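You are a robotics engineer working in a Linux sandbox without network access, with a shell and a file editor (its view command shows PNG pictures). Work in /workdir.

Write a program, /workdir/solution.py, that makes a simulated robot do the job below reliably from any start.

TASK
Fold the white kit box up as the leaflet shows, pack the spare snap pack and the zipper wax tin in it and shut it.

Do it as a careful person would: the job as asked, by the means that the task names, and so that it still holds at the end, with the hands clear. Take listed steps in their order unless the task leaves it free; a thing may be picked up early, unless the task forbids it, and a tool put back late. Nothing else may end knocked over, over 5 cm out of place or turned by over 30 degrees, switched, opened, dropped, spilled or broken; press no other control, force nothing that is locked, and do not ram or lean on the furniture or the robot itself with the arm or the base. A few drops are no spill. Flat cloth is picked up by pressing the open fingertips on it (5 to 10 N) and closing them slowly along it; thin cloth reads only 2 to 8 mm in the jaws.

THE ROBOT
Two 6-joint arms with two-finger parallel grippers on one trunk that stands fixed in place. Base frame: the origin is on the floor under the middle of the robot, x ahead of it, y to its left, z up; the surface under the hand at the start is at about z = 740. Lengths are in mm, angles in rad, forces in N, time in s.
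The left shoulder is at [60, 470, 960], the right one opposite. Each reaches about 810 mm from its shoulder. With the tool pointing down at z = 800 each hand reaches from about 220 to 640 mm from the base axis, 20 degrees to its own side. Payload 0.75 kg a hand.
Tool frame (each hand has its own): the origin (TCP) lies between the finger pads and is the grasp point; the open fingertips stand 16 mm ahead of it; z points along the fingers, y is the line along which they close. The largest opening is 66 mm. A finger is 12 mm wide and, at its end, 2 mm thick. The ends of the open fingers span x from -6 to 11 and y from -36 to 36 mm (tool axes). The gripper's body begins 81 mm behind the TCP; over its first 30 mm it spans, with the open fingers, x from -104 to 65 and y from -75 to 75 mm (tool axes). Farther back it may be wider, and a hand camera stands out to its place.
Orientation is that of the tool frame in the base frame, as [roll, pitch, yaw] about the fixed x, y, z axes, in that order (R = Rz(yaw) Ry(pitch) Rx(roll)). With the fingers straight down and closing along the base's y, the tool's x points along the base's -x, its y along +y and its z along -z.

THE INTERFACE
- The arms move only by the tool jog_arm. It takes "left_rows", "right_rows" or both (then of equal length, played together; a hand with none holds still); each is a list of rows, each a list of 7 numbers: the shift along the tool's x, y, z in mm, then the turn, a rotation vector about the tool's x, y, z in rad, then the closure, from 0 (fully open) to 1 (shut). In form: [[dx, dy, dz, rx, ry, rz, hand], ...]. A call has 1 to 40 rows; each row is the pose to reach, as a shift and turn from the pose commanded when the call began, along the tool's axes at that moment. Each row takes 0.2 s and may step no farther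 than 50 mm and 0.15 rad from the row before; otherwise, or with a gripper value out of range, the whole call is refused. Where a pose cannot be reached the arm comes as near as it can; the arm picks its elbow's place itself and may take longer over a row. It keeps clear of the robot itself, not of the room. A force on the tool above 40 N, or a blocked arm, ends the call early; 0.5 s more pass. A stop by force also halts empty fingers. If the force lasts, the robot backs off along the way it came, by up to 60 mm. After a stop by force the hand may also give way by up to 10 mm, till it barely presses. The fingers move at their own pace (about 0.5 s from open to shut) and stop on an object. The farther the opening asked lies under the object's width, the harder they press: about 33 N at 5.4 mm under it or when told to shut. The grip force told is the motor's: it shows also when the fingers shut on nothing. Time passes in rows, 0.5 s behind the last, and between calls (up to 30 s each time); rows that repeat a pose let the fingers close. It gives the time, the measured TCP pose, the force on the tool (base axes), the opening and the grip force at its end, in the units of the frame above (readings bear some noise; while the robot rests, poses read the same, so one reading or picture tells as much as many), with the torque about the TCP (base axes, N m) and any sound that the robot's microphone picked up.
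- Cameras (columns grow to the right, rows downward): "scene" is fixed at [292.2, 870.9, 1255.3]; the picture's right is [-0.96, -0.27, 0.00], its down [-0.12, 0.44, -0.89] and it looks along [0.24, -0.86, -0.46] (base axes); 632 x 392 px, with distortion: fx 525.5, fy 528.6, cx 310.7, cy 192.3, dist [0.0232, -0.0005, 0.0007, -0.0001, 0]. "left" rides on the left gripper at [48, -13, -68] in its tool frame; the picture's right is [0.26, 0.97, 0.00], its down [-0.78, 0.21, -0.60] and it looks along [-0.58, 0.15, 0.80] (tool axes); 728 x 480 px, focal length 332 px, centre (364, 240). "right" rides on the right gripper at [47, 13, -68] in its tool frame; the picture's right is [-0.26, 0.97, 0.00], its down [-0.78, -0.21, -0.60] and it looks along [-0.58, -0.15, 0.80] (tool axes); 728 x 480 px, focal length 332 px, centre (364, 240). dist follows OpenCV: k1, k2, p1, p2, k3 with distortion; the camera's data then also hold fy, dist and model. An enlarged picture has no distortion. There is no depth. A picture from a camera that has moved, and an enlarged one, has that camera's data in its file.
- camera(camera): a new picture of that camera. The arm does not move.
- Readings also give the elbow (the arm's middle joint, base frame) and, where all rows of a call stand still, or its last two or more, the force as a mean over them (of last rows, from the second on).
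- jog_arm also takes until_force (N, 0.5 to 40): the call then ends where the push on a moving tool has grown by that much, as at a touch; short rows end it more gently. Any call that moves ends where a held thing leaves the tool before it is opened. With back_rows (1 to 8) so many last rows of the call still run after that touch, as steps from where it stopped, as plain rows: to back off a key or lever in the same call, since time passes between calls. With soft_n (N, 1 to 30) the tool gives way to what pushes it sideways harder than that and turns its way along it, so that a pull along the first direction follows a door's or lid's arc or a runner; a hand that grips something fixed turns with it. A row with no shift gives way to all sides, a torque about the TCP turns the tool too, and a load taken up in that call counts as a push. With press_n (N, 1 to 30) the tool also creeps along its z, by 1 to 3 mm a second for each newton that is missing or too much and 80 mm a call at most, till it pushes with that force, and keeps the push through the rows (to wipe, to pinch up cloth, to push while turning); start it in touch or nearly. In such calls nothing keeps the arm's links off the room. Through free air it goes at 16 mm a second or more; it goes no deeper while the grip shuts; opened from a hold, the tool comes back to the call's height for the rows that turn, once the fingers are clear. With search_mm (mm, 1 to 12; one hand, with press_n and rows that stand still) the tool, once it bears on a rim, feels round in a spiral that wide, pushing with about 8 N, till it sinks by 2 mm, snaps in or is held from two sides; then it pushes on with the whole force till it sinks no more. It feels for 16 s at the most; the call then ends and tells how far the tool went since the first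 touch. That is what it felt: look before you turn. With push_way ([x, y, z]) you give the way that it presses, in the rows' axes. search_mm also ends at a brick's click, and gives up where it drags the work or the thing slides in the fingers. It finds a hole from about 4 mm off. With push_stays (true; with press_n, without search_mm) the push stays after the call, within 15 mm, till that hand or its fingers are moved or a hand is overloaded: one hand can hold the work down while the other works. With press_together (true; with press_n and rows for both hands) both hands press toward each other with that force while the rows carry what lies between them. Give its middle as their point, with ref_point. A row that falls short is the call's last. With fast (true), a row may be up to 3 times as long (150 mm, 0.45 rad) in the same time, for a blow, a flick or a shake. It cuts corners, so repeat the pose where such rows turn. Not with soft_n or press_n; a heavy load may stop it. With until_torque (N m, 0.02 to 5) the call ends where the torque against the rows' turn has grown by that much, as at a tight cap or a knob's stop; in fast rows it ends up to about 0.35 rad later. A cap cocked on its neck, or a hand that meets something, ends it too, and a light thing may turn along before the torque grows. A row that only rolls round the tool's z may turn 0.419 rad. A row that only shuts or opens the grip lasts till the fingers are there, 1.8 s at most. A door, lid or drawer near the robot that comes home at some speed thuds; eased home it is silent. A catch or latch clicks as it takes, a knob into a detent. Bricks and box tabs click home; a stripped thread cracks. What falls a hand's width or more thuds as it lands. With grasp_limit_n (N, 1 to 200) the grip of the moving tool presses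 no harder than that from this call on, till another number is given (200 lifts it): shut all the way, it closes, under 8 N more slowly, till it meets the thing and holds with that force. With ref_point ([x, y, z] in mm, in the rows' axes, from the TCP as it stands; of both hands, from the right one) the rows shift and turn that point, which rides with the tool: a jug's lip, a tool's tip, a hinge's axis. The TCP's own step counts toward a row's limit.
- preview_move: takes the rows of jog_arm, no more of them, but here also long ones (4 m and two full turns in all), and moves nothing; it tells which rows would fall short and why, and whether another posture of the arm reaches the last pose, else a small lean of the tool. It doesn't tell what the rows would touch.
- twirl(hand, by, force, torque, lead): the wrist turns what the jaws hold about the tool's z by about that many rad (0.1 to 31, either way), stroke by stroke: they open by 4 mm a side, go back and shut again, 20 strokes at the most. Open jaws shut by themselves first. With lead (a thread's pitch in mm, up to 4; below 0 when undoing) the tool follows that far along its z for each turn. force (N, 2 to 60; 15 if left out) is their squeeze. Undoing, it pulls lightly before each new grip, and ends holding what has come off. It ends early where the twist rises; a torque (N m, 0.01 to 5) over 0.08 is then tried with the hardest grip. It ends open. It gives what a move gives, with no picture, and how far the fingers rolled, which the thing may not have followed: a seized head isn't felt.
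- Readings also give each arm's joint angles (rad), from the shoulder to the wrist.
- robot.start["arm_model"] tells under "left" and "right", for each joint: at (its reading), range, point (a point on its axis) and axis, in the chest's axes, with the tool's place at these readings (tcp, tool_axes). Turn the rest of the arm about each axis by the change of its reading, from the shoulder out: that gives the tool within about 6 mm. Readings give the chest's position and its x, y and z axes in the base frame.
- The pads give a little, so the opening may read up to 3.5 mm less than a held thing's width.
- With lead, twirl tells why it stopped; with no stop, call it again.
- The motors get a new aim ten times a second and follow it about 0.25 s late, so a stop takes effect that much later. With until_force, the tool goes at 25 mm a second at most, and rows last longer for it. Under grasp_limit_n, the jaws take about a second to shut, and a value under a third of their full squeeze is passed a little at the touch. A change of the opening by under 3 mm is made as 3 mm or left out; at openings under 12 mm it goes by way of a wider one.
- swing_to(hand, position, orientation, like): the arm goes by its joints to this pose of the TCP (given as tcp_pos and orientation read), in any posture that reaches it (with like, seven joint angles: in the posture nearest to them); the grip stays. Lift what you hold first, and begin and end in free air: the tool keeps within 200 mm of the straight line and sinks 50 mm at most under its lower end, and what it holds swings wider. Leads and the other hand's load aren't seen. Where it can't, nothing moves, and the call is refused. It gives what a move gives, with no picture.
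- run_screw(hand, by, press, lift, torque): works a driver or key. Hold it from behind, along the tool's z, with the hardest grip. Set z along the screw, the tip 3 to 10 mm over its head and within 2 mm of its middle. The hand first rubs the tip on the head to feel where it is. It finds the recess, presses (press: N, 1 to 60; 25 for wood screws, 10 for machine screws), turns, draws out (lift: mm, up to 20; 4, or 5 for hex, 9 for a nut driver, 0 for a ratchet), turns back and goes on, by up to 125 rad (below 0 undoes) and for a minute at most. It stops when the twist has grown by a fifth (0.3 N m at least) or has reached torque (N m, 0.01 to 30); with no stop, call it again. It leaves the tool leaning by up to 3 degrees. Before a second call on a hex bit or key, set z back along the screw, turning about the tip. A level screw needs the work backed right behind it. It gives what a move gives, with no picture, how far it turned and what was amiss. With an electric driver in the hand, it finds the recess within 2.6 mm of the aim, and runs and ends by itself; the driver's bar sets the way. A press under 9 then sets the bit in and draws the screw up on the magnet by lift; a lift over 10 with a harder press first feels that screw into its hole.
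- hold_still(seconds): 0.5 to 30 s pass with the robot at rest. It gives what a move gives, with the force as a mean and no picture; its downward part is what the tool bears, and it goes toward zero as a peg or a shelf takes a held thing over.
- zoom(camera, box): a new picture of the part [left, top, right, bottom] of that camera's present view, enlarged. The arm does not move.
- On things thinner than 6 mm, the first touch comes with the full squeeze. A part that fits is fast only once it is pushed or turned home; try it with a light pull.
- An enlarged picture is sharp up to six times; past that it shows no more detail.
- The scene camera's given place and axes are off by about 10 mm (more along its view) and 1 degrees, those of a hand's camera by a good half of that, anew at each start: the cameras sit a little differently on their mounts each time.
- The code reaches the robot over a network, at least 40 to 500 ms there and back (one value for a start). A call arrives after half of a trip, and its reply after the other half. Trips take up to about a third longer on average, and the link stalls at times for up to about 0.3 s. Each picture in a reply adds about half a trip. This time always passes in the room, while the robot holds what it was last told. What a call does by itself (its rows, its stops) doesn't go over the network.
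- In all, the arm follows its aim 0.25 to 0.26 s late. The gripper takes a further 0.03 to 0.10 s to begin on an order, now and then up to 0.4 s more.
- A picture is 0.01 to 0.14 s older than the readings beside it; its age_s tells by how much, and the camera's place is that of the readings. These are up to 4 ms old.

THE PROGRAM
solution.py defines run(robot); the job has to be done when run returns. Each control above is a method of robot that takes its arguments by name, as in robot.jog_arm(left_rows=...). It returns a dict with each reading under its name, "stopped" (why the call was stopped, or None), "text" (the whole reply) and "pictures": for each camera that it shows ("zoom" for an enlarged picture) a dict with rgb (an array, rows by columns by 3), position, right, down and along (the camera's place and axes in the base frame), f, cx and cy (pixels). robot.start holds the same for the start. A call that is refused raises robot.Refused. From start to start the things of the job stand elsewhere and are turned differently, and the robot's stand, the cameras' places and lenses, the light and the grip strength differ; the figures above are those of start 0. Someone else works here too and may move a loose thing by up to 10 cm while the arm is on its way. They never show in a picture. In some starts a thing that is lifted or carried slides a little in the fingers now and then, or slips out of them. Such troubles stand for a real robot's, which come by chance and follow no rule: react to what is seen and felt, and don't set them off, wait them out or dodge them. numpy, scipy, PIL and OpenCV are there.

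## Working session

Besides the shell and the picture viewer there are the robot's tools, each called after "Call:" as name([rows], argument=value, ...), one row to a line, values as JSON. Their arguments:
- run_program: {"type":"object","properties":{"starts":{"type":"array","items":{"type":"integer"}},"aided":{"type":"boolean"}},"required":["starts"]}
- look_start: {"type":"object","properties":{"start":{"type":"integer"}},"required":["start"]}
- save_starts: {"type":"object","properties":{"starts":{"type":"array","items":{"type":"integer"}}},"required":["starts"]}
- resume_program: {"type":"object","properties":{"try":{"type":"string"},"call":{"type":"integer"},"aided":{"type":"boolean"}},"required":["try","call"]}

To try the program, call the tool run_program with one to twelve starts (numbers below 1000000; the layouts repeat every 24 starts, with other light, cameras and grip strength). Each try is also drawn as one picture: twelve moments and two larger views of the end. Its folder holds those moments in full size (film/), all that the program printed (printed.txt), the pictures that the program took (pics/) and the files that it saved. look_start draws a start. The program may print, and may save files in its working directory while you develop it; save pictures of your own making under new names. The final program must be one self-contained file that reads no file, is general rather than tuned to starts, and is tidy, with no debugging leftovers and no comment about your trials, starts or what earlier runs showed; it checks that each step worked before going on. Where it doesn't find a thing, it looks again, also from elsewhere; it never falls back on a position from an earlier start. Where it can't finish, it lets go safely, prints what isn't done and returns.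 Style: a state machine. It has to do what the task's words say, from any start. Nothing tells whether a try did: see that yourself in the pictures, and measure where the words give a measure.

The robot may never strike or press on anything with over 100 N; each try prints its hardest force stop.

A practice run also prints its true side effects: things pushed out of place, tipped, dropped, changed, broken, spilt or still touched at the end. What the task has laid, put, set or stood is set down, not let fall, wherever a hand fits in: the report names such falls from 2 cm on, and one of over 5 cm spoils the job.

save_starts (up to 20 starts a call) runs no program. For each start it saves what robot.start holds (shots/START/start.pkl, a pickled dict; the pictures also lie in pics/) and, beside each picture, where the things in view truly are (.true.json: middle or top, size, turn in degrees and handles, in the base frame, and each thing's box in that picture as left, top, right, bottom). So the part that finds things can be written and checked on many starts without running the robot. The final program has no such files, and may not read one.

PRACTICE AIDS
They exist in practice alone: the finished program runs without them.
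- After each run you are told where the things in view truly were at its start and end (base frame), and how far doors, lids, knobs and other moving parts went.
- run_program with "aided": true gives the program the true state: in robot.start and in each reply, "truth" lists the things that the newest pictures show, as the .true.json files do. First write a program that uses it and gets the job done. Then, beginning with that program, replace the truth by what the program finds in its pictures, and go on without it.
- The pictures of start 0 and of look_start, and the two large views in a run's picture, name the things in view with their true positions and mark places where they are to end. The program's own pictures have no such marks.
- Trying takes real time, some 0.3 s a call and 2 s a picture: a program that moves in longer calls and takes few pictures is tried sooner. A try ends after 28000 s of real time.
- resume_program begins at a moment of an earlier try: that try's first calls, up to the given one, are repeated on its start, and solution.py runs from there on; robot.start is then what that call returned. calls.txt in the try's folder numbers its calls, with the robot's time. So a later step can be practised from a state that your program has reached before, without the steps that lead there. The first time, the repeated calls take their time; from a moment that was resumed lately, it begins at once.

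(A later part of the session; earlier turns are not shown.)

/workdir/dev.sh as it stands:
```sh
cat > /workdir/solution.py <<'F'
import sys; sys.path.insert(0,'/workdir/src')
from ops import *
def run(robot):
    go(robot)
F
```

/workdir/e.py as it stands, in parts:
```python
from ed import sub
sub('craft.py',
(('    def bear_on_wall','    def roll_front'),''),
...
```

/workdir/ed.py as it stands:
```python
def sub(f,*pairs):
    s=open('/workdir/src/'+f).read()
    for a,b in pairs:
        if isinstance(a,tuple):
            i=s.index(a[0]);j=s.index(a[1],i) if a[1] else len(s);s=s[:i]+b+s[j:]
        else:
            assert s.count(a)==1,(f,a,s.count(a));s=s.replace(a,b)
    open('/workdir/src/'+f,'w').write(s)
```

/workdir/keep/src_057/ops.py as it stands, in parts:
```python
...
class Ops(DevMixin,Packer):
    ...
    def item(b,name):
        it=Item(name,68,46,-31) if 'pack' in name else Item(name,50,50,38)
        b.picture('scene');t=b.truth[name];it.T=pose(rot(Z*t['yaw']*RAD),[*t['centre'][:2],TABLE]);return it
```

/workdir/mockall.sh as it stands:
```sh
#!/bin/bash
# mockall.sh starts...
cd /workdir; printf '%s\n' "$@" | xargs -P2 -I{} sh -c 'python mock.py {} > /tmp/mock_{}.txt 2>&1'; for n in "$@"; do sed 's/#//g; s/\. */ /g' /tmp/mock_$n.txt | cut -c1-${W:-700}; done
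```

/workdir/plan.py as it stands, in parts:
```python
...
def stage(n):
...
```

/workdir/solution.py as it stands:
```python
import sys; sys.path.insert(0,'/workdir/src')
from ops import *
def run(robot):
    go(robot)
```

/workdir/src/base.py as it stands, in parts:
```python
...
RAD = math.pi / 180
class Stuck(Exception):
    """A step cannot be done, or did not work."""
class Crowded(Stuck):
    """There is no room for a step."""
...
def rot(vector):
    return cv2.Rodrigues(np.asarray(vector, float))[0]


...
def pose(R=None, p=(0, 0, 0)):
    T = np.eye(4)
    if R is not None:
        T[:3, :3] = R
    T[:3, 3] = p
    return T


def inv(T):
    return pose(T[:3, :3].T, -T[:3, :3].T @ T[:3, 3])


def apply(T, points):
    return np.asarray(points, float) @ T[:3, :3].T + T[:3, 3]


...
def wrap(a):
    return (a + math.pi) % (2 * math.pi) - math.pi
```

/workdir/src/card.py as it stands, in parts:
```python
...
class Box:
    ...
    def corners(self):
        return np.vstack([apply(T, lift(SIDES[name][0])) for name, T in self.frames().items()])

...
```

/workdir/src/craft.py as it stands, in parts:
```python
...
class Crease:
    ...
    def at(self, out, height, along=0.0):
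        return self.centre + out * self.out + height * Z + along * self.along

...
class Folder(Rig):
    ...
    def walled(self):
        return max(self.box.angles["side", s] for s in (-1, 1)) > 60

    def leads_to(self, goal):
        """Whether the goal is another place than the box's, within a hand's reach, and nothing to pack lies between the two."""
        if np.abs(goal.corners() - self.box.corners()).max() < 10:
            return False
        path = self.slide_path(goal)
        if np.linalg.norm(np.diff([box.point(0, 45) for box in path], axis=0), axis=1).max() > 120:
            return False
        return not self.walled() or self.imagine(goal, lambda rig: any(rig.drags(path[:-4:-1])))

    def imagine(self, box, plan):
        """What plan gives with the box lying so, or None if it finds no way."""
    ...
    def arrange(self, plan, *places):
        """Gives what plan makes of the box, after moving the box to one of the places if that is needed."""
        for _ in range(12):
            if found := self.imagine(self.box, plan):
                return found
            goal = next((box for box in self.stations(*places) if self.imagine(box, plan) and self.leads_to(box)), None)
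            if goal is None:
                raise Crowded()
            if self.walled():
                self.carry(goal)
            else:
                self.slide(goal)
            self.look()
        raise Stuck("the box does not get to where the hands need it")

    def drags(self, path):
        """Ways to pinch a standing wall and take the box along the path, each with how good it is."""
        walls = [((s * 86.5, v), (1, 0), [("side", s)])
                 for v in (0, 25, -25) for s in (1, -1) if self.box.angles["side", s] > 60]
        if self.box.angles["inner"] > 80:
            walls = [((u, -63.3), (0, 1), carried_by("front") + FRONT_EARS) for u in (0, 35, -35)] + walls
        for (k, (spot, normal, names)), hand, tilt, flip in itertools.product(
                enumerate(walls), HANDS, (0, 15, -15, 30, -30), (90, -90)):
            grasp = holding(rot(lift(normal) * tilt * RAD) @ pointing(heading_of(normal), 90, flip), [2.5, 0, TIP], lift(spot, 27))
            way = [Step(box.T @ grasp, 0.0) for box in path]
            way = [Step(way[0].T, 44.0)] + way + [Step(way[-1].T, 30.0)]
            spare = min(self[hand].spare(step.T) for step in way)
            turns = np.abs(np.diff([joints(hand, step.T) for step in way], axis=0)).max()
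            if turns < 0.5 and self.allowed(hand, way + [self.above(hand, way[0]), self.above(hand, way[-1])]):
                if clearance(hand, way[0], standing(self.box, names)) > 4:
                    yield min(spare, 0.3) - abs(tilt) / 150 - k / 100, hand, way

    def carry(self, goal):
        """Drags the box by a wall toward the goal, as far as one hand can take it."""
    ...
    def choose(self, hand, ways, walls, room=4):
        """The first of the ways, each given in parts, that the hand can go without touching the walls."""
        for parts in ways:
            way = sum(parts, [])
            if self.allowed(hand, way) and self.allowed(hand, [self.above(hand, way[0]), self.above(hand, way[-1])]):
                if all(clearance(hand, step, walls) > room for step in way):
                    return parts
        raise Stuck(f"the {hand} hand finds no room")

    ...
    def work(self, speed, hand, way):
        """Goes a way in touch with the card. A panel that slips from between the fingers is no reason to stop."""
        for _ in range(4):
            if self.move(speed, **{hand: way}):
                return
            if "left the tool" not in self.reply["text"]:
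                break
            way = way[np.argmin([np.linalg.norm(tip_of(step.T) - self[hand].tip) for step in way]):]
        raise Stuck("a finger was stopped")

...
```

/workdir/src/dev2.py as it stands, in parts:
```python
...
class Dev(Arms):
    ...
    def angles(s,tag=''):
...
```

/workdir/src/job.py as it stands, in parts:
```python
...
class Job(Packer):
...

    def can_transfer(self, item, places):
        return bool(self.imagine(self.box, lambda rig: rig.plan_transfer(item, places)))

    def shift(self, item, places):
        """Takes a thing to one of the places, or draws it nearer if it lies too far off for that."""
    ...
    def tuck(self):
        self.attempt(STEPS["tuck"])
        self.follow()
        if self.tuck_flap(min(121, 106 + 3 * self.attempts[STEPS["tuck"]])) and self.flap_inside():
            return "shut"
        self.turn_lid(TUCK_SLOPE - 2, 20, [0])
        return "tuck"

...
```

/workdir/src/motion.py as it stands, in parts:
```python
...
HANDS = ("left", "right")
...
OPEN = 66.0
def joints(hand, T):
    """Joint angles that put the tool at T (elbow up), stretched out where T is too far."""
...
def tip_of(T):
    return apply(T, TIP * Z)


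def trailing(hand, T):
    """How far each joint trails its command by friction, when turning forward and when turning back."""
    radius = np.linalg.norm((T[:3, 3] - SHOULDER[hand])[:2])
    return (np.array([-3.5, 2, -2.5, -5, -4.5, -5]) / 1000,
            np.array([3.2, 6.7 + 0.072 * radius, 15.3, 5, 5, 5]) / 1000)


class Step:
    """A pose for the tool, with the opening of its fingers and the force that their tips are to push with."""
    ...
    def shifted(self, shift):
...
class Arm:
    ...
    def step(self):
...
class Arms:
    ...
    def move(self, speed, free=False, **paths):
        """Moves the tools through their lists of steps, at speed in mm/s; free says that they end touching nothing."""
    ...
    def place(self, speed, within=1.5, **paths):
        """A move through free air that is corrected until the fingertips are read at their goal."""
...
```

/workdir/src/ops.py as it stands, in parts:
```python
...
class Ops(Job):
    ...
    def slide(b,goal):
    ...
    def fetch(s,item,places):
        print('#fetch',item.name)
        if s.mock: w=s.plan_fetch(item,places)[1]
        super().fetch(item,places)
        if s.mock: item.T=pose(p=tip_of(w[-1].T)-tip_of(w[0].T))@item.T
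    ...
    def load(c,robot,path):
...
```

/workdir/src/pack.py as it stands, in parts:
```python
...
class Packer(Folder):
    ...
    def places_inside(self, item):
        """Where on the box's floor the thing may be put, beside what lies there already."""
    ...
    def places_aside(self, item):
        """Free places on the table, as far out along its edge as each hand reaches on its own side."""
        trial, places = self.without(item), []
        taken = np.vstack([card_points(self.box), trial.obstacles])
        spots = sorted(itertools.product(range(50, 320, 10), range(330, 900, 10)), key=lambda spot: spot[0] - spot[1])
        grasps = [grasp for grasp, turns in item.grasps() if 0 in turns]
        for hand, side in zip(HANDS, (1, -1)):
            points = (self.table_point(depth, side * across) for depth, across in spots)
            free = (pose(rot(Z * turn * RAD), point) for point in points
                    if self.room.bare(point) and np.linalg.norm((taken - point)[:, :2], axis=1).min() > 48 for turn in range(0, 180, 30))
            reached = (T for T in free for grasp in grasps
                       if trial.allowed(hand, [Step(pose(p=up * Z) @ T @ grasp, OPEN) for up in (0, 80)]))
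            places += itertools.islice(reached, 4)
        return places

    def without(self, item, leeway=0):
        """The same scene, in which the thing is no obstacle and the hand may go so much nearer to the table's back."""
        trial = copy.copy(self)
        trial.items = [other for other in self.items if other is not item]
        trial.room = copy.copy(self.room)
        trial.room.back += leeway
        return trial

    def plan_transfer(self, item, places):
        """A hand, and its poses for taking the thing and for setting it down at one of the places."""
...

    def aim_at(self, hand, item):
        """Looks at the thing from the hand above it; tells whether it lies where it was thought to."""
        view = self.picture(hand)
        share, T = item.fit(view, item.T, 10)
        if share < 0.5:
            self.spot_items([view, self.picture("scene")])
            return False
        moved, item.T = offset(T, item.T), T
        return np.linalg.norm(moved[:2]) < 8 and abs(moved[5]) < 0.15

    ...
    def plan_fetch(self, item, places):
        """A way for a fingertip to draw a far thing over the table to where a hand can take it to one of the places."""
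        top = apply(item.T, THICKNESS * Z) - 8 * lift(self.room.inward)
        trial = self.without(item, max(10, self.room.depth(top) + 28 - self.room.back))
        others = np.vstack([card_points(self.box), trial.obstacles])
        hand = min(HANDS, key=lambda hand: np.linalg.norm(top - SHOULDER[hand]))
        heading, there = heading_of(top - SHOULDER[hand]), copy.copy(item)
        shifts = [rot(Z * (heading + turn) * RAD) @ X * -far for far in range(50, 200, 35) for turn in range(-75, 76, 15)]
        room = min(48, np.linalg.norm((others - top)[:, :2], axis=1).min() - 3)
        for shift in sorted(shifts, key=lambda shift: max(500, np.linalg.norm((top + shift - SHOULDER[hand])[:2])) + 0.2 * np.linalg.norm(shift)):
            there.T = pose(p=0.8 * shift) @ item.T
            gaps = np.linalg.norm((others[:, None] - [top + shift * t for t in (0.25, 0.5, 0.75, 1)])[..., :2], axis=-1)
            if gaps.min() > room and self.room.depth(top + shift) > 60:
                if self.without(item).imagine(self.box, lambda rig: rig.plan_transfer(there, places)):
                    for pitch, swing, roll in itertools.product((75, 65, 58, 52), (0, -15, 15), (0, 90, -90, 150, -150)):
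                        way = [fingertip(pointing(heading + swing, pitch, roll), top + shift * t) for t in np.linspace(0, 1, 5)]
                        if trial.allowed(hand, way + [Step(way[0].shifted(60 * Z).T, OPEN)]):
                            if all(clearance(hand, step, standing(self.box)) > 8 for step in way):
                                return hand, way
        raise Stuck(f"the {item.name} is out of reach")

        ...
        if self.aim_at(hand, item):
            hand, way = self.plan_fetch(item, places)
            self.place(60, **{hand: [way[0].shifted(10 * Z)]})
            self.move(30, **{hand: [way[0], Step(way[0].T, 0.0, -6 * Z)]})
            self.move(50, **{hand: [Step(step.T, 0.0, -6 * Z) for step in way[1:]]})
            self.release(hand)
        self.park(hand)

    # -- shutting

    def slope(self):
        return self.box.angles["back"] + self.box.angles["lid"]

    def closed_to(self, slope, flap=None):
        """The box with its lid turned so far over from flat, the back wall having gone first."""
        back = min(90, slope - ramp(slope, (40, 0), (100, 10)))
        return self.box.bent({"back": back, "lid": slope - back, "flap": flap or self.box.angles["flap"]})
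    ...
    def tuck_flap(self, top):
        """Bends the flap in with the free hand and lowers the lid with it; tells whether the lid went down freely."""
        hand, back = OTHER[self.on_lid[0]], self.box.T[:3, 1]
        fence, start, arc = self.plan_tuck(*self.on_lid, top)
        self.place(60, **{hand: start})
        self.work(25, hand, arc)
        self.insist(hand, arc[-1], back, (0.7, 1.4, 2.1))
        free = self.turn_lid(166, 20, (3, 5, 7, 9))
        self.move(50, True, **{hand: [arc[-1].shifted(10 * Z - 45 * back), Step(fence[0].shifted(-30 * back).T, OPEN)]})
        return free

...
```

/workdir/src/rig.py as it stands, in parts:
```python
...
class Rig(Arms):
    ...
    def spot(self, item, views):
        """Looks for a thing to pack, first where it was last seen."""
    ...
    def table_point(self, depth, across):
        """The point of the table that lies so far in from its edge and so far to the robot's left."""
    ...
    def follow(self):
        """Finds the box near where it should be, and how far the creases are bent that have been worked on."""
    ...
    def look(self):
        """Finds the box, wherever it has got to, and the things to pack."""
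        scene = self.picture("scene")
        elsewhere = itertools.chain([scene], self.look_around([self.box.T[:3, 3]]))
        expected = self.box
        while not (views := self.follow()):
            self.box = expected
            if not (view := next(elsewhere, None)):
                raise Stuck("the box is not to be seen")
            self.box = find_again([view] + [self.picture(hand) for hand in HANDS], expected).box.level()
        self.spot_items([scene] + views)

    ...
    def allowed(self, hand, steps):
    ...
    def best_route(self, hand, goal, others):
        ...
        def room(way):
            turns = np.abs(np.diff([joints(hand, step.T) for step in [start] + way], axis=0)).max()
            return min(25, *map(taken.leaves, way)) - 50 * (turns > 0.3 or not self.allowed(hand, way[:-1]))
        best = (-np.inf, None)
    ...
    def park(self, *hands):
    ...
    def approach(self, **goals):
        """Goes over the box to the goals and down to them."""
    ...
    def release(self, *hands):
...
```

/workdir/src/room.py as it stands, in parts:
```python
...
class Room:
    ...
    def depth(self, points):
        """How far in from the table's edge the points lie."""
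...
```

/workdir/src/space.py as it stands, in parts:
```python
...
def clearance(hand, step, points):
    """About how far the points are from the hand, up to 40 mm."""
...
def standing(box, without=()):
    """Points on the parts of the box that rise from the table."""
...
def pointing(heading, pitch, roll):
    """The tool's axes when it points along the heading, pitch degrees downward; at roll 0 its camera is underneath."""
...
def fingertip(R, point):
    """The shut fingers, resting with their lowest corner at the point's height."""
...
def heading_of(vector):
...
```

```bash
cd /workdir && grep -n "  ! 7[0-9][0-9]\|  ! [34][0-9][0-9]" runs/074_start110/log.txt | cut -c1-260; awk '/rolling the front wall in 1/,/locking/' runs/074_start110/log.txt | grep -v items | cut -c1-220; awk '/lowering the lid 1/,/getting on with tucking the flap in 2/' runs/074_start110/log.txt | head -20 | cut -c1-250;  grep "shifted" runs/074_start1*/log.txt; sed -n 150,276p src/sight.py
```

```text
122:  ! 408 ['stopped in row 34 (right hand): the held thing left the tool; the commanded pose is now the measured one']
123:  ! 409 ['stopped in row 11 (right hand): the held thing left the tool; the commanded pose is now the measured one']
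124:  ! 410 ['stopped in row 11 (right hand): the held thing left the tool; the commanded pose is now the measured one']
125:  ! 411 ['stopped in row 11 (right hand): the held thing left the tool; the commanded pose is now the measured one']
140:  ! 451 ['heard: click, click']
246:  ! 748 ['left hand out of reach, approached as far as the arm can: row 28 (row 28: joint 6 at its end (1 is at the shoulder); short by 2.0 mm and 0.087 rad)']
247:  ! 749 ['left hand out of reach, approached as far as the arm can: row 2 (row 2: joint 6 at its end (1 is at the shoulder); short by 4.0 mm and 0.052 rad)']
250:  ! 752 ['left hand out of reach, approached as far as the arm can: row 4 (row 4: joint 6 at its end (1 is at the shoulder); short by 11.0 mm and 0.017 rad)']
#-- rolling the front wall in 1 call 380
#carry [425.  96.] 34
    confirm 485 0.84 [-0.8  0.   0.1]
#c-> [426.  96.] 34
look #395 t=907 front=42 top=1 inner=1 s-=88 e--=94 e-+=93 s+=84 e+-=96 e++=95 est:  fit 0.83 moved [-0.  -0.  -0.3] tilt 0 true-est [-4.6 -6.2 -0.6]
  holder left [-12.  30.] pitch 42
    confirm 506 0.7 [ 0.  -0.3 -0. ]
  ! 408 ['stopped in row 34 (right hand): the held thing left the tool; the commanded pose is now the measured one']
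  ! 409 ['stopped in row 11 (right hand): the held thing left the tool; the commanded pose is now the measured one']
  ! 410 ['stopped in row 11 (right hand): the held thing left the tool; the commanded pose is now the measured one']
  ! 411 ['stopped in row 11 (right hand): the held thing left the tool; the commanded pose is now the measured one']
While rolling the front wall in: a finger was stopped.
#-- getting on with rolling the front wall in 1 call 411
look #419 t=960 front=51 top=54 inner=49 s-=88 e--=89 e-+=90 s+=85 e+-=88 e++=97 est: front=51 top=44 inner=61 e+-=97 fit 0.72 moved [-6.  11.7  2. ] tilt 0 true-est [-4.6 -6.9 -0.6]
#== state roll call 419
#-- rolling the front wall in 2 call 419
#carry [467.  55.] 34
    confirm 334 0.71 [ 0.3 -1.   0.1]
#c-> [466.  55.] 34
look #436 t=992 front=51 top=53 inner=49 s-=88 e--=89 e-+=90 s+=84 e+-=88 e++=97 est: top=44 inner=61 fit 0.73 moved [ 0.3  1.1 -0.2] tilt 0 true-est [-5.5 -8.3 -0.7]
  holder left [-12.  30.] pitch 42
    confirm 385 0.71 [-0.7 -0.4 -0.2]
    probe front=90 top=79 inner=101 e++=97 tilt 0 true-est [-5.5 -7.3 -0.7] gap 8.4 F [ -6.2 -10.8   1.9] err None
  ! 451 ['heard: click, click']
    probe front=90 top=81 inner=100 e++=97 tilt 0 true-est [-5.5 -7.3 -0.7] gap 8.4 F [-11.  -14.7   3.9] err None
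look #463 t=1046 front=90 top=80 inner=99 e++=97 est: front=91 fit 0.85 moved [-0.9  0.8  0.1] tilt 0 true-est [-4.6 -8.  -0.8]
#== state lock call 463
#-- locking its tabs 1 call 463
#-- lowering the lid 1 call 731
    confirm 350 0.31 [-0.6  2.   0. ]
    probe front=90 top=84 inner=95 back=91 lid=56 flap=60 w-=95 w+=96 e++=97 tilt 0 true-est [-5.1 -6.4 -0.3] gap 0.0 F [-5.1 -6.7  3.5] err [4.3 1.1 4.1]
    probe front=90 top=84 inner=95 back=91 lid=61 flap=60 w-=95 w+=96 e++=97 tilt 0 true-est [-5.1 -7.4 -0.3] gap 0.0 F [2.3 1.6 4.7] err [ 1.4 -0.9 -1.7]
#== state tuck call 744
#-- tucking the flap in 1 call 744
look #747 t=1700 front=90 top=84 inner=95 back=91 lid=62 flap=60 w-=95 w+=96 e++=97 est: back=92 lid=62 fit 0.76 moved [ 0.4  1.3 -0.1] tilt 0 true-est [-5.5 -8.6 -0.2]
  ! 748 ['left hand out of reach, approached as far as the arm can: row 28 (row 28: joint 6 at its end (1 is at the shoulder); short by 2.0 mm and 0.087 rad)']
  ! 749 ['left hand out of reach, approached as far as the arm can: row 2 (row 2: joint 6 at its end (1 is at the shoulder); short by 4.0 mm and 0.052 rad)']
While tucking the flap in: a finger was stopped.
#-- getting on with tucking the flap in 1 call 749
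  ! 752 ['left hand out of reach, approached as far as the arm can: row 4 (row 4: joint 6 at its end (1 is at the shoulder); short by 11.0 mm and 0.017 rad)']
look #757 t=1728 front=90 top=84 inner=95 back=50 lid=40 flap=60 w-=95 w+=96 e++=96 est: back=91 lid=62 fit 0.34 moved [0. 0. 0.] tilt 0 true-est [-7.5 -2.6 -1.2]
look #762 t=1728 front=90 top=84 inner=95 back=50 lid=40 flap=60 w-=95 w+=96 e++=96 est: back=91 lid=62 fit 0.13 moved [0. 0. 0.] tilt 0 true-est [-261.  -180.3  -21.1]
look #771 t=1748 front=90 top=84 inner=95 back=50 lid=40 flap=60 w-=95 w+=96 e++=96 est: back=90 lid=61 fit 0.18 moved [0. 0. 0.] tilt 0 true-est [-226.3 -146.   -21.2]
look #780 t=1766 front=90 top=84 inner=95 back=46 lid=39 flap=60 w-=95 w+=96 e++=96 est: back=92 lid=62 fit 0.40 moved [0. 0. 0.] tilt 0 true-est [-5.6 -8.7 -1. ]
look #789 t=1780 front=90 top=84 inner=95 back=46 lid=39 flap=60 w-=95 w+=96 e++=96 est: back=92 lid=62 fit 0.41 moved [0. 0. 0.] tilt 0 true-est [-3.8 -8.5 -0.9]
look #798 t=1796 front=90 top=84 inner=95 back=46 lid=39 flap=60 w-=95 w+=96 e++=96 est: back=92 lid=62 fit 0.33 moved [0. 0. 0.] tilt 0 true-est [-10.8   4.2  -1. ]
While tucking the flap in: the box is not to be seen.
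#-- getting on with tucking the flap in 2 call 798
runs/074_start110/log.txt:#shifted zipper wax tin [244. 562.]
runs/074_start110/log.txt:#shifted spare snap pack [316. 534.]
runs/074_start110/log.txt:#shifted zipper wax tin [531. 106.]
runs/074_start110/log.txt:#shifted spare snap pack [469.  77.]
runs/074_start134/log.txt:#shifted zipper wax tin [244. 549.]
    """Fits the box to the edges in some views.

    doubt is the covariance of its pose, loose that of creases in degrees, and shake that of a camera's aim in rad.
    """

    def __init__(self, views, box, doubt, loose=None, mm=25, shake=1e-5):
        loose, views = loose or {}, [copy.copy(view) for view in views]
        aims = 6 + len(loose)
        prior = np.diag(np.r_[np.zeros(6), [(d * RAD) ** -2 for d in loose.values()], [shake ** -2] * 3 * len(views)])
        prior[:6, :6] = np.linalg.inv(doubt)
        moved = [[k for k, name in enumerate(PANELS) if name in carried_by(crease)] for crease in loose]
        gone = np.zeros(len(prior))
        for mm in [mm * 0.72 ** k for k in range(12) if mm * 0.72 ** k > 2] + [2, 2]:
            rows, offsets, matched = [], [], []
            for k, view in enumerate(views):
                frames, owner, points, found, off, worth = edges_in(view, box, mm)
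                J = np.zeros((len(points), len(prior)))
                J[:, :6] = np.hstack([worth, np.cross(points - box.T[:3, 3], worth)])
                for column, (crease, panels) in enumerate(zip(loose, moved), 6):
                    T, (_, point, axis, _) = frames[crease], PANELS[crease]
                    swing = np.cross(T[:3, :2] @ axis, points - apply(T, lift(point)))
                    J[:, column] = (worth * swing).sum(1) * np.isin(owner, panels)
                J[:, aims + 3 * k:aims + 3 * k + 3] = np.cross(worth, points - view.eye[:3, 3])
                rows.append(J[found])
                offsets.append(off[found])
                matched.append(found & (np.abs(off) < 1.5))
            step, self.information = robust_step(np.vstack(rows), np.concatenate(offsets), 3, prior, gone)
            gone += step
            box = Box(nudged(box.T, step), box.angles | {c: box.angles[c] + d / RAD for c, d in zip(loose, step[6:])})
            for view, turn in zip(views, step[aims:].reshape(-1, 3)):
                view.eye = nudged(view.eye, np.r_[np.zeros(3), turn])
        self.views, self.box = views, box
        self.count, self.expected = np.concatenate(matched).sum(), sum(map(len, matched))
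        self.share = self.count / (self.expected + 1)


def agreement(views, box):
    """The edge points that are seen where the box should have them, less a share of those that are not."""
    score = 0.0
    for view in views:
        _, _, _, found, off, _ = edges_in(view, box, 3)
        score += (1.6 * found * np.exp(-0.5 * (off / 1.5) ** 2) - 0.6).sum()
    return score


def fit_fingers(views, gap):
    """Where a hand's fingers show up in its camera: the tool's pose as seen, and the information on it."""
    view = copy.copy(views[0])
    view.eye = MOUNT[view.camera]
    shade = -np.percentile([v.smooth.mean(-1) / v.white for v in views], 80, axis=0)
    points, along, outward = [], [], []
    for s in (-1, 1):
        corners = (FINGER_OUTLINE + Y * gap / 2) * [1, s, 1]
        for a, b in zip(corners, corners[1:]):
            for d in np.arange(1, np.linalg.norm(b - a) - 0.9, 1.2):
                points.append(a + unit(b - a) * d)
                along.append(unit(b - a))
                outward.append(unit(points[-1] - (corners[0] + corners[-1] + 2 * corners[2] + corners[3]) / 5))
    points, along, outward = map(np.array, (points, along, outward))
    T, gone, prior = np.eye(4), np.zeros(6), np.linalg.inv(spread(view.eye[:3, 3], 7, 0.007))
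    for reach in (70, 55, 40, 28, 18, 12, 8, 5, 3, 3):
        seen, found, off, worth = find_edges(view, shade, apply(T, points), along, outward, reach)
        J = np.hstack([worth, np.cross(apply(T, points) - T[:3, 3], worth)])
        step, information = robust_step(J[found], off[found], reach, prior, gone)
        T, gone = nudged(T, step), gone + step
    return T, information, (found & (np.abs(off) < 2)).mean()


def search_box(view, box, reach, turn):
    """Likely places of the box, up to reach mm and turn degrees from its given one, by its shape as seen on the table."""
    cell, half = 5.0, 80
    xs, ys = (middle + np.arange(-reach - half * cell, reach + half * cell + 1, cell) for middle in box.T[:2, 3])
    colours, seen = view.colours(grid(xs, ys, TABLE))
    seen &= colours.max(-1) > 0.2 * view.white
    pale = np.log(colours[..., 2] + 10) * 2 - np.log(colours[..., 0] + 10)
    wood = seen & (colours[..., 0] > 1.25 * colours[..., 2])
    pale = np.where(seen, (pale - np.median(pale[wood if wood.any() else seen])).clip(0, 0.9), 0.4).astype("f4")
    eye, found = view.eye[:3, 3], []
    for yaw in box.yaw + np.arange(-turn, turn, 6):
        card = np.zeros((2 * half + 1,) * 2, "u1")
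        for name, T in Box.at(*box.T[:2, 3], yaw, box.angles).frames().items():
            corners = apply(T, lift(SIDES[name][0]))
            shadow = eye + (corners - eye) * ((TABLE - eye[2]) / (corners[:, 2:] - eye[2])) - box.T[:3, 3]
            cv2.fillConvexPoly(card, np.round(shadow[:, 1::-1] / cell + half).astype("i4"), 1)
        rim = cv2.dilate(card, np.ones((9, 9))) - card
        border = card - cv2.erode(card, np.ones((9, 9)))
        shape = 0.5 * card / card.sum() + 0.5 * border / border.sum() - rim / rim.sum()
        score = cv2.matchTemplate(pale, shape.astype("f4"), cv2.TM_CCORR)
        i, j = np.unravel_index(score.argmax(), score.shape)
        found.append((score.max(), xs[i + half], ys[j + half], yaw))
    peaks = [b for a, b, c in zip(found[-1:] + found, found, found[1:] + found) if b[0] >= max(a[0], c[0])]
    return [Box.at(*place, box.angles) for _, *place in sorted(peaks, reverse=True)]


# The angles that each kind of crease can come to rest at.
RANGES = {"side": (0, 110), "ear": (-45, 120), "front": (0, 92), "top": (0, 100), "inner": (0, 105), "wing": (0, 125),
          "flap": (0, 115), "back": (0, 92), "lid": (0, 100)}
ON_TABLE = np.diag([20, 20, 0.3, 0.002, 0.002, 0.1]) ** 2


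def kind(name):
    return name if isinstance(name, str) else name[0]


def track(views, guesses, creases):
    """Fits the box near the best of the guesses. The given creases may be at any angle, the others have hardly changed."""
    def fit(box, mm):
        loose = {crease: 1.5 for crease, angle in box.angles.items() if angle and crease not in ("top", "inner")}
        found = Fit(views, box, ON_TABLE, loose | dict.fromkeys(creases, 6), mm, 0.003)
        return agreement(found.views, found.box), found
    score, best = max((fit(box, 20) for box in guesses), key=lambda option: option[0])
    for crease in creases * min(2, len(creases)):
        angles = np.arange(*RANGES[kind(crease)], 3.0)
        others = [best.box.bent({crease: angle}) for angle in angles if abs(angle - best.box.angles[crease]) > 8]
        rough, other = max(((agreement(best.views, box), box) for box in others), key=lambda option: option[0])
        if rough > score - 15:
            more, found = fit(other, 6)
            if more > score + 20:
                score, best = more, found
    return best


def find_again(views, box):
    """The best fit of a box that is not where it was thought to be."""
    guesses = [guess for view in views for guess in search_box(view, box, 250, 85)[:3]]
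    fits = [Fit(views, guess, ON_TABLE * 4, mm=30, shake=0.003) for guess in guesses]
    return max(fits, key=lambda fit: fit.count * fit.share)
```

```bash
cd /workdir && python - <<'E'
from ed import sub
sub('pack.py',(('''        spots = sorted(itertools.product(range(50, 320, 10)''','''    def without(self, item'''),
'''        spots = sorted(itertools.product(range(50, 320, 10), range(330, 900, 10)), key=lambda spot: 2 * spot[0] - spot[1])
        grasps = [grasp for grasp, turns in item.grasps() if 0 in turns]
        for hand, side in zip(HANDS, (1, -1)):
            points = filter(self.room.bare, (self.table_point(depth, side * across) for depth, across in spots))
            poses = (pose(rot(Z * turn * RAD), point) for point in points for turn in range(0, 180, 15))
            free = (T for T in poses if (np.abs(apply(inv(T), taken)) - item.corners.max(0))[:, :2].max(1).min() > 10)
            reached = (T for T in free if any(trial.allowed(hand, [Step(pose(p=up * Z) @ T @ grasp, OPEN) for up in (0, 80)])
                                              for grasp in grasps))
            places += itertools.islice(reached, 4)
        return places

'''))
sub('job.py',('''        self.follow()
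        if self.tuck_flap''','''        self.follow()
        self.unsure = ["back", "lid"]
        if self.tuck_flap'''))
sub('rig.py',('''            if not (view := next(elsewhere, None)):
''','''            if not (view := next(elsewhere, None)):
                self.unsure = [crease for crease, angle in self.box.angles.items() if angle or crease in self.unsure]
'''))
sub('craft.py',('''        for _ in range(4):
            if self.move(speed, **{hand: way}):''','''        for skip in range(5):
            if self.move(speed, **{hand: way}):'''),
('''            way = way[np.argmin([np.linalg.norm(tip_of(step.T) - self[hand].tip) for step in way]):]''',
'''            nearest = np.argmin([np.linalg.norm(tip_of(step.T) - self[hand].tip) for step in way])
            way = way[nearest + (skip > 0):] or way[-1:]'''),
('''                if all(clearance(hand, step, walls) > room for step in way):
                    return parts''','''                if widest_turn(hand, way) < math.pi and all(clearance(hand, step, walls) > room for step in way):
                    return parts'''),
('''            turns = np.abs(np.diff([joints(hand, step.T) for step in way], axis=0)).max()
            if turns < 0.5 and''','''            if widest_turn(hand, way) < 0.5 and'''))
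sub('rig.py',('''            turns = np.abs(np.diff([joints(hand, step.T) for step in [start] + way], axis=0)).max()
            return min(25, *map(taken.leaves, way)) - 50 * (turns > 0.3 or not self.allowed(hand, way[:-1]))''',
'''            faulty = widest_turn(hand, [start] + way) > 0.3 or not self.allowed(hand, way[:-1])
            return min(25, *map(taken.leaves, way)) - 50 * faulty'''))
sub('motion.py',('''def trailing(hand, T):''','''def widest_turn(hand, way):
    """The most that a joint turns from one step of a way to the next."""
    return np.abs(np.diff([joints(hand, step.T) for step in way], axis=0)).max()


def trailing(hand, T):'''))
sub('pack.py',('''        self.place(60, **{hand: start})
''','''        if widest_turn(hand, [self[hand].step] + start) > 1.5:
            self.approach(**{hand: start[0]})
        self.place(60, **{hand: start})
'''))
E
cat > t44.py <<'E'
from plan import *
import time
class R: start={}
for f in sorted(glob.glob('runs/07[34]_*/state_3[56].pkl')):
  b=Ops.load(R,f);print(f)
  for it in b.items[::-1]:
    t=time.time();P=b.places_aside(it);print('  ',it.name,[(*map(int,T[:2,3]),round(heading_of(T[:2,0]))) for T in P],round(time.time()-t,1),end=' ')
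    if b.can_transfer(it,P):
        h,pick,put=b.plan_transfer(it,P);it.T=put.T@inv(pick.T)@it.T;it.put=True;print(h,it.T[:2,3])
    else: print('fetch',b.imagine(b.box,lambda r:[tip_of(s.T) for s in r.plan_fetch(it,P)[1]]))
  b.box=Box.at(496,95,-154,stage(7));ok=[]
  for it in b.items:
    T=it.T;n=0
    for d in ((0,0),(7,0),(-7,0),(0,7),(0,-7)):
        it.T=pose(p=[*d,0])@T;n+=b.can_transfer(it,b.places_inside(it))
    it.T=T;ok.append(n)
  print('   again',ok)
E
python t44.py
```

```text
runs/073_start62/state_35.pkl
   zipper wax tin [(228, 535, 135), (228, 535, 150), (228, 549, 135), (228, 563, 135)] 0.5 left [228.1 563.2]
   spare snap pack [(307, 542, 60), (307, 542, 75), (314, 535, 45), (314, 535, 60)] 0.9 left [314.3 535.4]
   again [5, 4]
runs/073_start86/state_35.pkl
   zipper wax tin [(221, 516, 150), (221, 530, 150), (221, 544, 150), (228, 523, 135)] 0.5 left [228.6 523.4]
   spare snap pack [(300, 551, 60), (307, 544, 60), (314, 537, 60), (314, 537, 75)] 1.1 left [314.6 537.4]
   again [5, 5]
runs/074_start110/state_36.pkl
   zipper wax tin [(222, 527, 150), (222, 527, 165), (222, 541, 150), (229, 520, 135)] 0.5 left [229.6 520.2]
   spare snap pack [(301, 547, 60), (308, 541, 60), (308, 541, 75), (316, 534, 45)] 1.0 left [308.9 541.1]
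   again [5, 5]
runs/074_start134/state_36.pkl
   zipper wax tin [(222, 528, 150), (222, 542, 150), (229, 521, 135), (229, 535, 135)] 0.5 left [229.5 535.5]
   spare snap pack [(308, 542, 60), (315, 535, 60), (315, 535, 75), (322, 528, 60)] 1.0 left [322.9 528.6]
   again [5, 5]
runs/074_start62/state_36.pkl
   zipper wax tin [(228, 535, 135), (228, 535, 150), (228, 549, 135), (235, 528, 135)] 0.5 left [228.1 549.2]
   spare snap pack [(307, 542, 75), (314, 535, 45), (314, 535, 60), (314, 535, 75)] 0.9 left [314.4 535.3]
   again [5, 4]
```

```bash
cd /workdir && cat src/card.py | sed -n 60,131p; python - <<'E'
from ed import sub
sub('craft.py',(('''        for _ in range(12):
            if found''','''        raise Stuck("the box does not get to'''),
'''        futile = []
        for _ in range(12):
            if found := self.imagine(self.box, plan):
                return found
            stations = (box for box in self.stations(*places) if all(box.apart(other) > 40 for other in futile))
            goal = next((box for box in stations if self.imagine(box, plan) and self.leads_to(box)), None)
            if goal is None:
                raise Crowded()
            before = self.box.apart(goal)
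            if self.walled():
                self.carry(goal)
            else:
                self.slide(goal)
            self.look()
            if self.box.apart(goal) > max(40, before - 10):
                futile.append(goal)
'''))
E
```

```text
SIDES = {name: sides_of(panel[3]) for name, panel in PANELS.items()}


def within(name, points, margin=0.0):
    corners, _, _, normal = SIDES[name]
    return (points[..., :2] @ normal.T - (corners * normal).sum(1)).max(-1) < margin


def carried_by(crease):
    return [crease] + [n for name, panel in PANELS.items() if panel[0] == crease for n in carried_by(name)]


class Box:
    """Where the box lies (its floor's middle, on the table) and how far each crease is folded, in degrees."""

    def __init__(self, T, angles=None):
        self.T = T
        self.angles = dict.fromkeys(CREASES, 0.0) | (angles or {})

    @staticmethod
    def at(x, y, yaw, angles=None):
        return Box(pose(rot(Z * yaw * RAD), [x, y, TABLE]), angles)

    @property
    def yaw(self):
        return math.atan2(self.T[1, 0], self.T[0, 0]) / RAD

    def bent(self, angles):
        return Box(self.T, self.angles | angles)

    def level(self):
        return Box.at(*self.T[:2, 3], self.yaw, self.angles)

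    def point(self, u, v, height=0.0):
        return apply(self.T, [u, v, height])

    def frames(self):
        """For each panel, the transform from the flat blank's coordinates to the room."""
        frames = {None: self.T @ pose(p=Z * HALF_CARD)}
        for name, (parent, point, axis, _) in PANELS.items():
            frames[name] = frames[parent]
            if point and self.angles[name]:
                frames[name] = frames[parent] @ turn_about(lift(point), lift(axis) * self.angles[name] * RAD)
        del frames[None]
        return frames

    def corners(self):
        return np.vstack([apply(T, lift(SIDES[name][0])) for name, T in self.frames().items()])

    def flat_spots(self):
        """Places for a fingertip on the panels that lie on the table, where it bears on little else."""
        spots = {"floor": [(55, -35), (60, 45)], "front": [(65, -95)], "inner": [(60, -150)], "back": [(62, 95)],
                 "lid": [(62, 145), (62, 222)], "flap": [(48, 266)]}
        spots = {name: [(s * u, v) for u, v in places for s in (-1, 1)] for name, places in spots.items()}
        for s in (-1, 1):
            spots |= {("side", s): [(s * 114, 0)], ("ear", s, -1): [(s * 112, -92)], ("ear", s, 1): [(s * 112, 92)],
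                      ("wing", s): [(s * 104, 195)]}
        frames = self.frames()
        return [spot for name, places in spots.items() for spot in places
                if frames[name][2, 2] > 0.998 and apply(frames[name], lift(spot))[2] < TABLE + 5]


def first_hit(frames, eye, points):
    """For rays from the eye through the points: the index of the first panel met, or -1, and how far beyond the point."""
    nearest, index = np.full(len(points), np.inf), np.full(len(points), -1)
    for k, (name, T) in enumerate(frames.items()):
        origin, way = apply(inv(T), eye), (points - eye) @ T[:3, :3]
        far = (math.copysign(HALF_CARD, origin[2]) - origin[2]) / np.where(way[:, 2] == 0, 1e-9, way[:, 2])
        hit = (far > 0) & (far < nearest) & within(name, origin + far[:, None] * way, 0.1)
        nearest[hit], index[hit] = far[hit], k
    return index, (nearest - 1) * np.linalg.norm(points - eye, axis=1)
```

```bash
cd /workdir && python - <<'E'
from ed import sub
sub('card.py',('''    def point(self, u, v, height=0.0):''','''    def apart(self, other):
        """How far the box lies from another, counting its turn too."""
        return np.linalg.norm(self.T[:3, 3] - other.T[:3, 3]) + 150 * abs(wrap((self.yaw - other.yaw) * RAD))

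    def point(self, u, v, height=0.0):'''))
sub('craft.py',('''        if np.abs(goal.corners() - self.box.corners()).max() < 10:''','''        if self.box.apart(goal) < 10:'''))
E
grep -H "^  ~" runs/*/log.txt | grep -v "white kit box" | awk '{ if ($0 ~ /749.0\] -> \[[0-9.]*, [-0-9.]*, 749.0\]/) print }' | cut -c1-170 | head -40; grep -H "^  ~" runs/*/log.txt | grep "white kit box" | cut -c1-150 | head -30; ls runs/*/log.txt | wc -l
```

```text
runs/061_start28/log.txt:  ~ 510 spare snap pack [573.0, -359.0, 749.0] -> [506.0, -374.0, 749.0] tilt 0
runs/061_start32/log.txt:  ~ 505 spare snap pack [601.0, -225.0, 749.0] -> [537.0, -254.0, 749.0] tilt 0
runs/061_start34/log.txt:  ~ 483 spare snap pack [667.0, -240.0, 749.0] -> [558.0, -233.0, 749.0] tilt 0
runs/061_start42/log.txt:  ~ 479 spare snap pack [660.0, -192.0, 749.0] -> [527.0, -258.0, 749.0] tilt 0
runs/061_start45/log.txt:  ~ 475 zipper wax tin [663.0, -131.0, 749.0] -> [621.0, -188.0, 749.0] tilt 0
runs/062_start33/log.txt:  ~ 459 spare snap pack [429.0, -223.0, 749.0] -> [506.0, -247.0, 749.0] tilt 0
runs/062_start42/log.txt:  ~ 488 spare snap pack [661.0, -192.0, 749.0] -> [623.0, -111.0, 749.0] tilt 0
runs/066_start42/log.txt:  ~ 512 spare snap pack [661.0, -192.0, 749.0] -> [522.0, -258.0, 749.0] tilt 0
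runs/073_start62/log.txt:  ~ 37 zipper wax tin [437.0, 85.0, 749.0] -> [473.0, 50.0, 749.0] tilt 0
runs/061_start42/log.txt:  ~ 578 white kit box [436.0, -61.0, 741.0] -> [453.0, -83.0, 741.0] tilt 0
runs/062_start46/log.txt:  ~ 112 white kit box [312.0, 51.0, 741.0] -> [329.0, 70.0, 741.0] tilt 0
runs/062_start47/log.txt:  ~ 665 white kit box [407.0, -87.0, 741.0] -> [425.0, -108.0, 742.0] tilt 0
runs/062_start47/log.txt:  ~ 714 white kit box [425.0, -108.0, 741.0] -> [444.0, -127.0, 742.0] tilt 0
51
```

```bash
cd /workdir && grep -H "no longer\|not in the fingers\|left the tool" runs/*/log.txt runs/070*/printed.txt | cut -c1-170 | head -30; sed -n '/~ 459/,+8p' runs/062_start33/log.txt | cut -c1-170;  grep -B6 -A6 "~ 488" runs/062_start42/log.txt | cut -c1-170; cat runs/070*/printed.txt | sort | uniq -c
```

```text
runs/061_start35/log.txt:In state lock: the box is no longer where it was.
runs/062_start42/log.txt:  ! 283 ['stopped in row 33 (right hand): the held thing left the tool; the commanded pose is now the measured one']
runs/067_start46/log.txt:  ! 324 ['stopped in row 2 (right hand): the held thing left the tool; the commanded pose is now the measured one']
runs/074_start110/log.txt:  ! 408 ['stopped in row 34 (right hand): the held thing left the tool; the commanded pose is now the measured one']
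runs/074_start110/log.txt:  ! 409 ['stopped in row 11 (right hand): the held thing left the tool; the commanded pose is now the measured one']
runs/074_start110/log.txt:  ! 410 ['stopped in row 11 (right hand): the held thing left the tool; the commanded pose is now the measured one']
runs/074_start110/log.txt:  ! 411 ['stopped in row 11 (right hand): the held thing left the tool; the commanded pose is now the measured one']
  ~ 459 spare snap pack [429.0, -223.0, 749.0] -> [506.0, -247.0, 749.0] tilt 0
    items [2. 5.] None
    aim False [ 76.  -25.7  -1. ]
    confirm 197 0.52 [ 0.1 -3.7  0. ]
    aim True [0.2 0.4 1.1]
    probe front=90 top=90 inner=90 back=40 flap=57 w-=98 w+=93 tilt 0 true-est [-0.2  2.   1.1] gap 45.0 F [-1.  -1.   5.1] err [-1.5  0.1 -2.4]
  ~ 475 spare snap pack [506.0, -246.0, 749.0] -> [508.0, -247.0, 819.0] tilt 0
  ~ 477 spare snap pack [505.0, -247.0, 821.0] -> [362.0, -68.0, 825.0] tilt 1
    confirm 185 0.51 [-0.1 -3.1 -0. ]
    items [-3.  5.] [-3. -1.]
#== state pack call 480
#-- drawing the spare snap pack nearer 1 call 480
#fetch spare snap pack
    confirm 158 0.49 [ 2.  -1.4  0.6]
    aim True [-0.7  0.1 -1. ]
  ~ 488 spare snap pack [661.0, -192.0, 749.0] -> [623.0, -111.0, 749.0] tilt 0
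look #497 t=1102 front=90 top=89 inner=90 back=40 flap=53 w-=96 w+=99 est:  fit 0.75 moved [0.5 0.4 0. ] tilt 0 true-est [-2.9 -0.5  0.1]
    items [-3.  4.] [-4. -1.]
#== state pack call 497
#-- drawing the spare snap pack nearer 2 call 497
#fetch spare snap pack
In state pack: the spare snap pack is out of reach.
      1 Giving up, as tucking the flap in did not work. Not done: tucking the flap in, pressing the lid shut.
      9 The box is folded, packed and shut.
```

```bash
cd /workdir; sh dev.sh; W=3000 ./mockall.sh 14 $(seq 0 13) $(seq 15 23) | grep -o "WARN[^]]*\]\|END.*\|While[^.]*" | tr '\n' ';'
```

```text
WARN call 416 {'left back': 1} ['transfer', 'transfer', 'approach', 'travel', 'move'];END done 14 ok 448 calls 1015 s; cpu 154;END done 0 ok 340 calls 790 s; cpu 9;END done 1 ok 340 calls 787 s; cpu 13;END done 2 ok 348 calls 798 s; cpu 14;END done 3 ok 342 calls 803 s; cpu 14;END done 4 ok 359 calls 835 s; cpu 16;END done 5 ok 343 calls 789 s; cpu 16;END done 6 ok 352 calls 822 s; cpu 17;END done 7 ok 341 calls 802 s; cpu 15;WARN call 308 {'right back': 1} ['fetch', 'fetch', 'approach', 'travel', 'move'];END done 8 ok 350 calls 809 s; cpu 14;END done 9 ok 340 calls 801 s; cpu 13;WARN call 315 {'right back': 15} ['fetch', 'fetch', 'approach', 'travel', 'move'];END done 10 ok 357 calls 817 s; cpu 12;END done 11 ok 338 calls 773 s; cpu 15;WARN call 138 {'right stand': 1} ['ears', 'fold_ear', 'approach', 'place', 'move'];END done 12 ok 349 calls 803 s; cpu 16;END done 13 ok 349 calls 811 s; cpu 15;END done 15 ok 341 calls 805 s; cpu 14;END done 16 ok 350 calls 801 s; cpu 15;END done 17 ok 340 calls 799 s; cpu 11;WARN call 319 {'right back': 23} ['fetch', 'fetch', 'approach', 'travel', 'move'];END done 18 ok 361 calls 836 s; cpu 12;WARN call 130 {'right stand':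 1} ['ears', 'fold_ear', 'approach', 'place', 'move'];END done 19 ok 341 calls 794 s; cpu 14;END done 20 ok 340 calls 783 s; cpu 12;WARN call 308 {'right back': 1} ['fetch', 'fetch', 'approach', 'travel', 'move'];WARN call 312 {'right limit': [0 44, 0 64, 1 83, 1 4, 0 21, 3 04];END done 21 ok 350 calls 817 s; cpu 14;END done 22 ok 341 calls 789 s; cpu 14;END done 23 ok 351 calls 815 s; cpu 15;
```

```bash
cd /workdir && grep -o "WARN call 312.*" /tmp/mock_21.txt | cut -c1-300
```

```text
WARN call 312 {'right limit': [0.44, 0.64, 1.83, 1.4, 0.21, 3.04]} ['pack', 'shift', 'fetch', 'fetch', 'move'] #shifted zipper wax tin [465. -34.] END done 21 ok 350 calls 817 s; cpu 14
```

```bash
cd /workdir && python - <<'E'
from ed import sub
sub('pack.py',(('''        for shift in sorted(shifts, key=lambda shift: max(500''','''    # -- shutting'''),
'''        shifts.sort(key=lambda shift: max(500, np.linalg.norm((top + shift - SHOULDER[hand])[:2])) + 0.2 * np.linalg.norm(shift))
        for shift in shifts:
            there.T = pose(p=0.8 * shift) @ item.T
            gaps = np.linalg.norm((others[:, None] - [top + shift * t for t in (0.25, 0.5, 0.75, 1)])[..., :2], axis=-1)
            if gaps.min() < room or self.room.depth(top + shift) < 60 or not self.without(item).can_transfer(there, places):
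                continue
            for pitch, swing, roll in itertools.product((75, 65, 58, 52), (0, -15, 15), (0, 90, -90, 150, -150)):
                way = [fingertip(pointing(heading + swing, pitch, roll), top + shift * t) for t in np.linspace(0, 1, 5)]
                way.insert(0, Step(way[0].shifted(60 * Z).T, OPEN))
                if trial.allowed(hand, way) and widest_turn(hand, way) < 0.8:
                    if all(clearance(hand, step, standing(self.box)) > 8 for step in way):
                        return hand, way
        raise Stuck(f"the {item.name} is out of reach")

    def fetch(self, item, places):
        hand, (over, *way) = self.plan_fetch(item, places)
        self.approach(**{hand: over})
        before = item.T
        if self.aim_at(hand, item):
            way = [step.shifted(item.T[:3, 3] - before[:3, 3]) for step in way]
            self.place(60, **{hand: [way[0].shifted(10 * Z)]})
            self.move(30, **{hand: [way[0], Step(way[0].T, 0.0, -6 * Z)]})
            self.move(50, **{hand: [Step(step.T, 0.0, -6 * Z) for step in way[1:]]})
            self.release(hand)
        self.park(hand)

'''),
('''    def aim_at(self, hand, item):''','''    def can_transfer(self, item, places):
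        return bool(self.imagine(self.box, lambda rig: rig.plan_transfer(item, places)))

    def aim_at(self, hand, item):'''))
sub('job.py',('''    def can_transfer(self, item, places):
        return bool(self.imagine(self.box, lambda rig: rig.plan_transfer(item, places)))

''',''))
sub('ops.py',("w=s.plan_fetch(item,places)[1]","w=s.plan_fetch(item,places)[1][1:]"))
E
W=3000 ./mockall.sh 8 10 18 21 | grep -o "WARN[^]]*\]\|END.*\|While[^.]*" | tr '\n' ';'; grep -l fetch /tmp/mock_*.txt | tr '\n' ' '
```

```text
WARN call 308 {'right back': 1} ['fetch', 'fetch', 'approach', 'travel', 'move'];END done 8 ok 350 calls 809 s; cpu 13;WARN call 315 {'right back': 15} ['fetch', 'fetch', 'approach', 'travel', 'move'];END done 10 ok 357 calls 817 s; cpu 11;WARN call 319 {'right back': 23} ['fetch', 'fetch', 'approach', 'travel', 'move'];END done 18 ok 361 calls 836 s; cpu 12;WARN call 308 {'right back': 1} ['fetch', 'fetch', 'approach', 'travel', 'move'];END done 21 ok 350 calls 818 s; cpu 13;/tmp/mock_10.txt /tmp/mock_18.txt /tmp/mock_21.txt /tmp/mock_4.txt /tmp/mock_8.txt 
```

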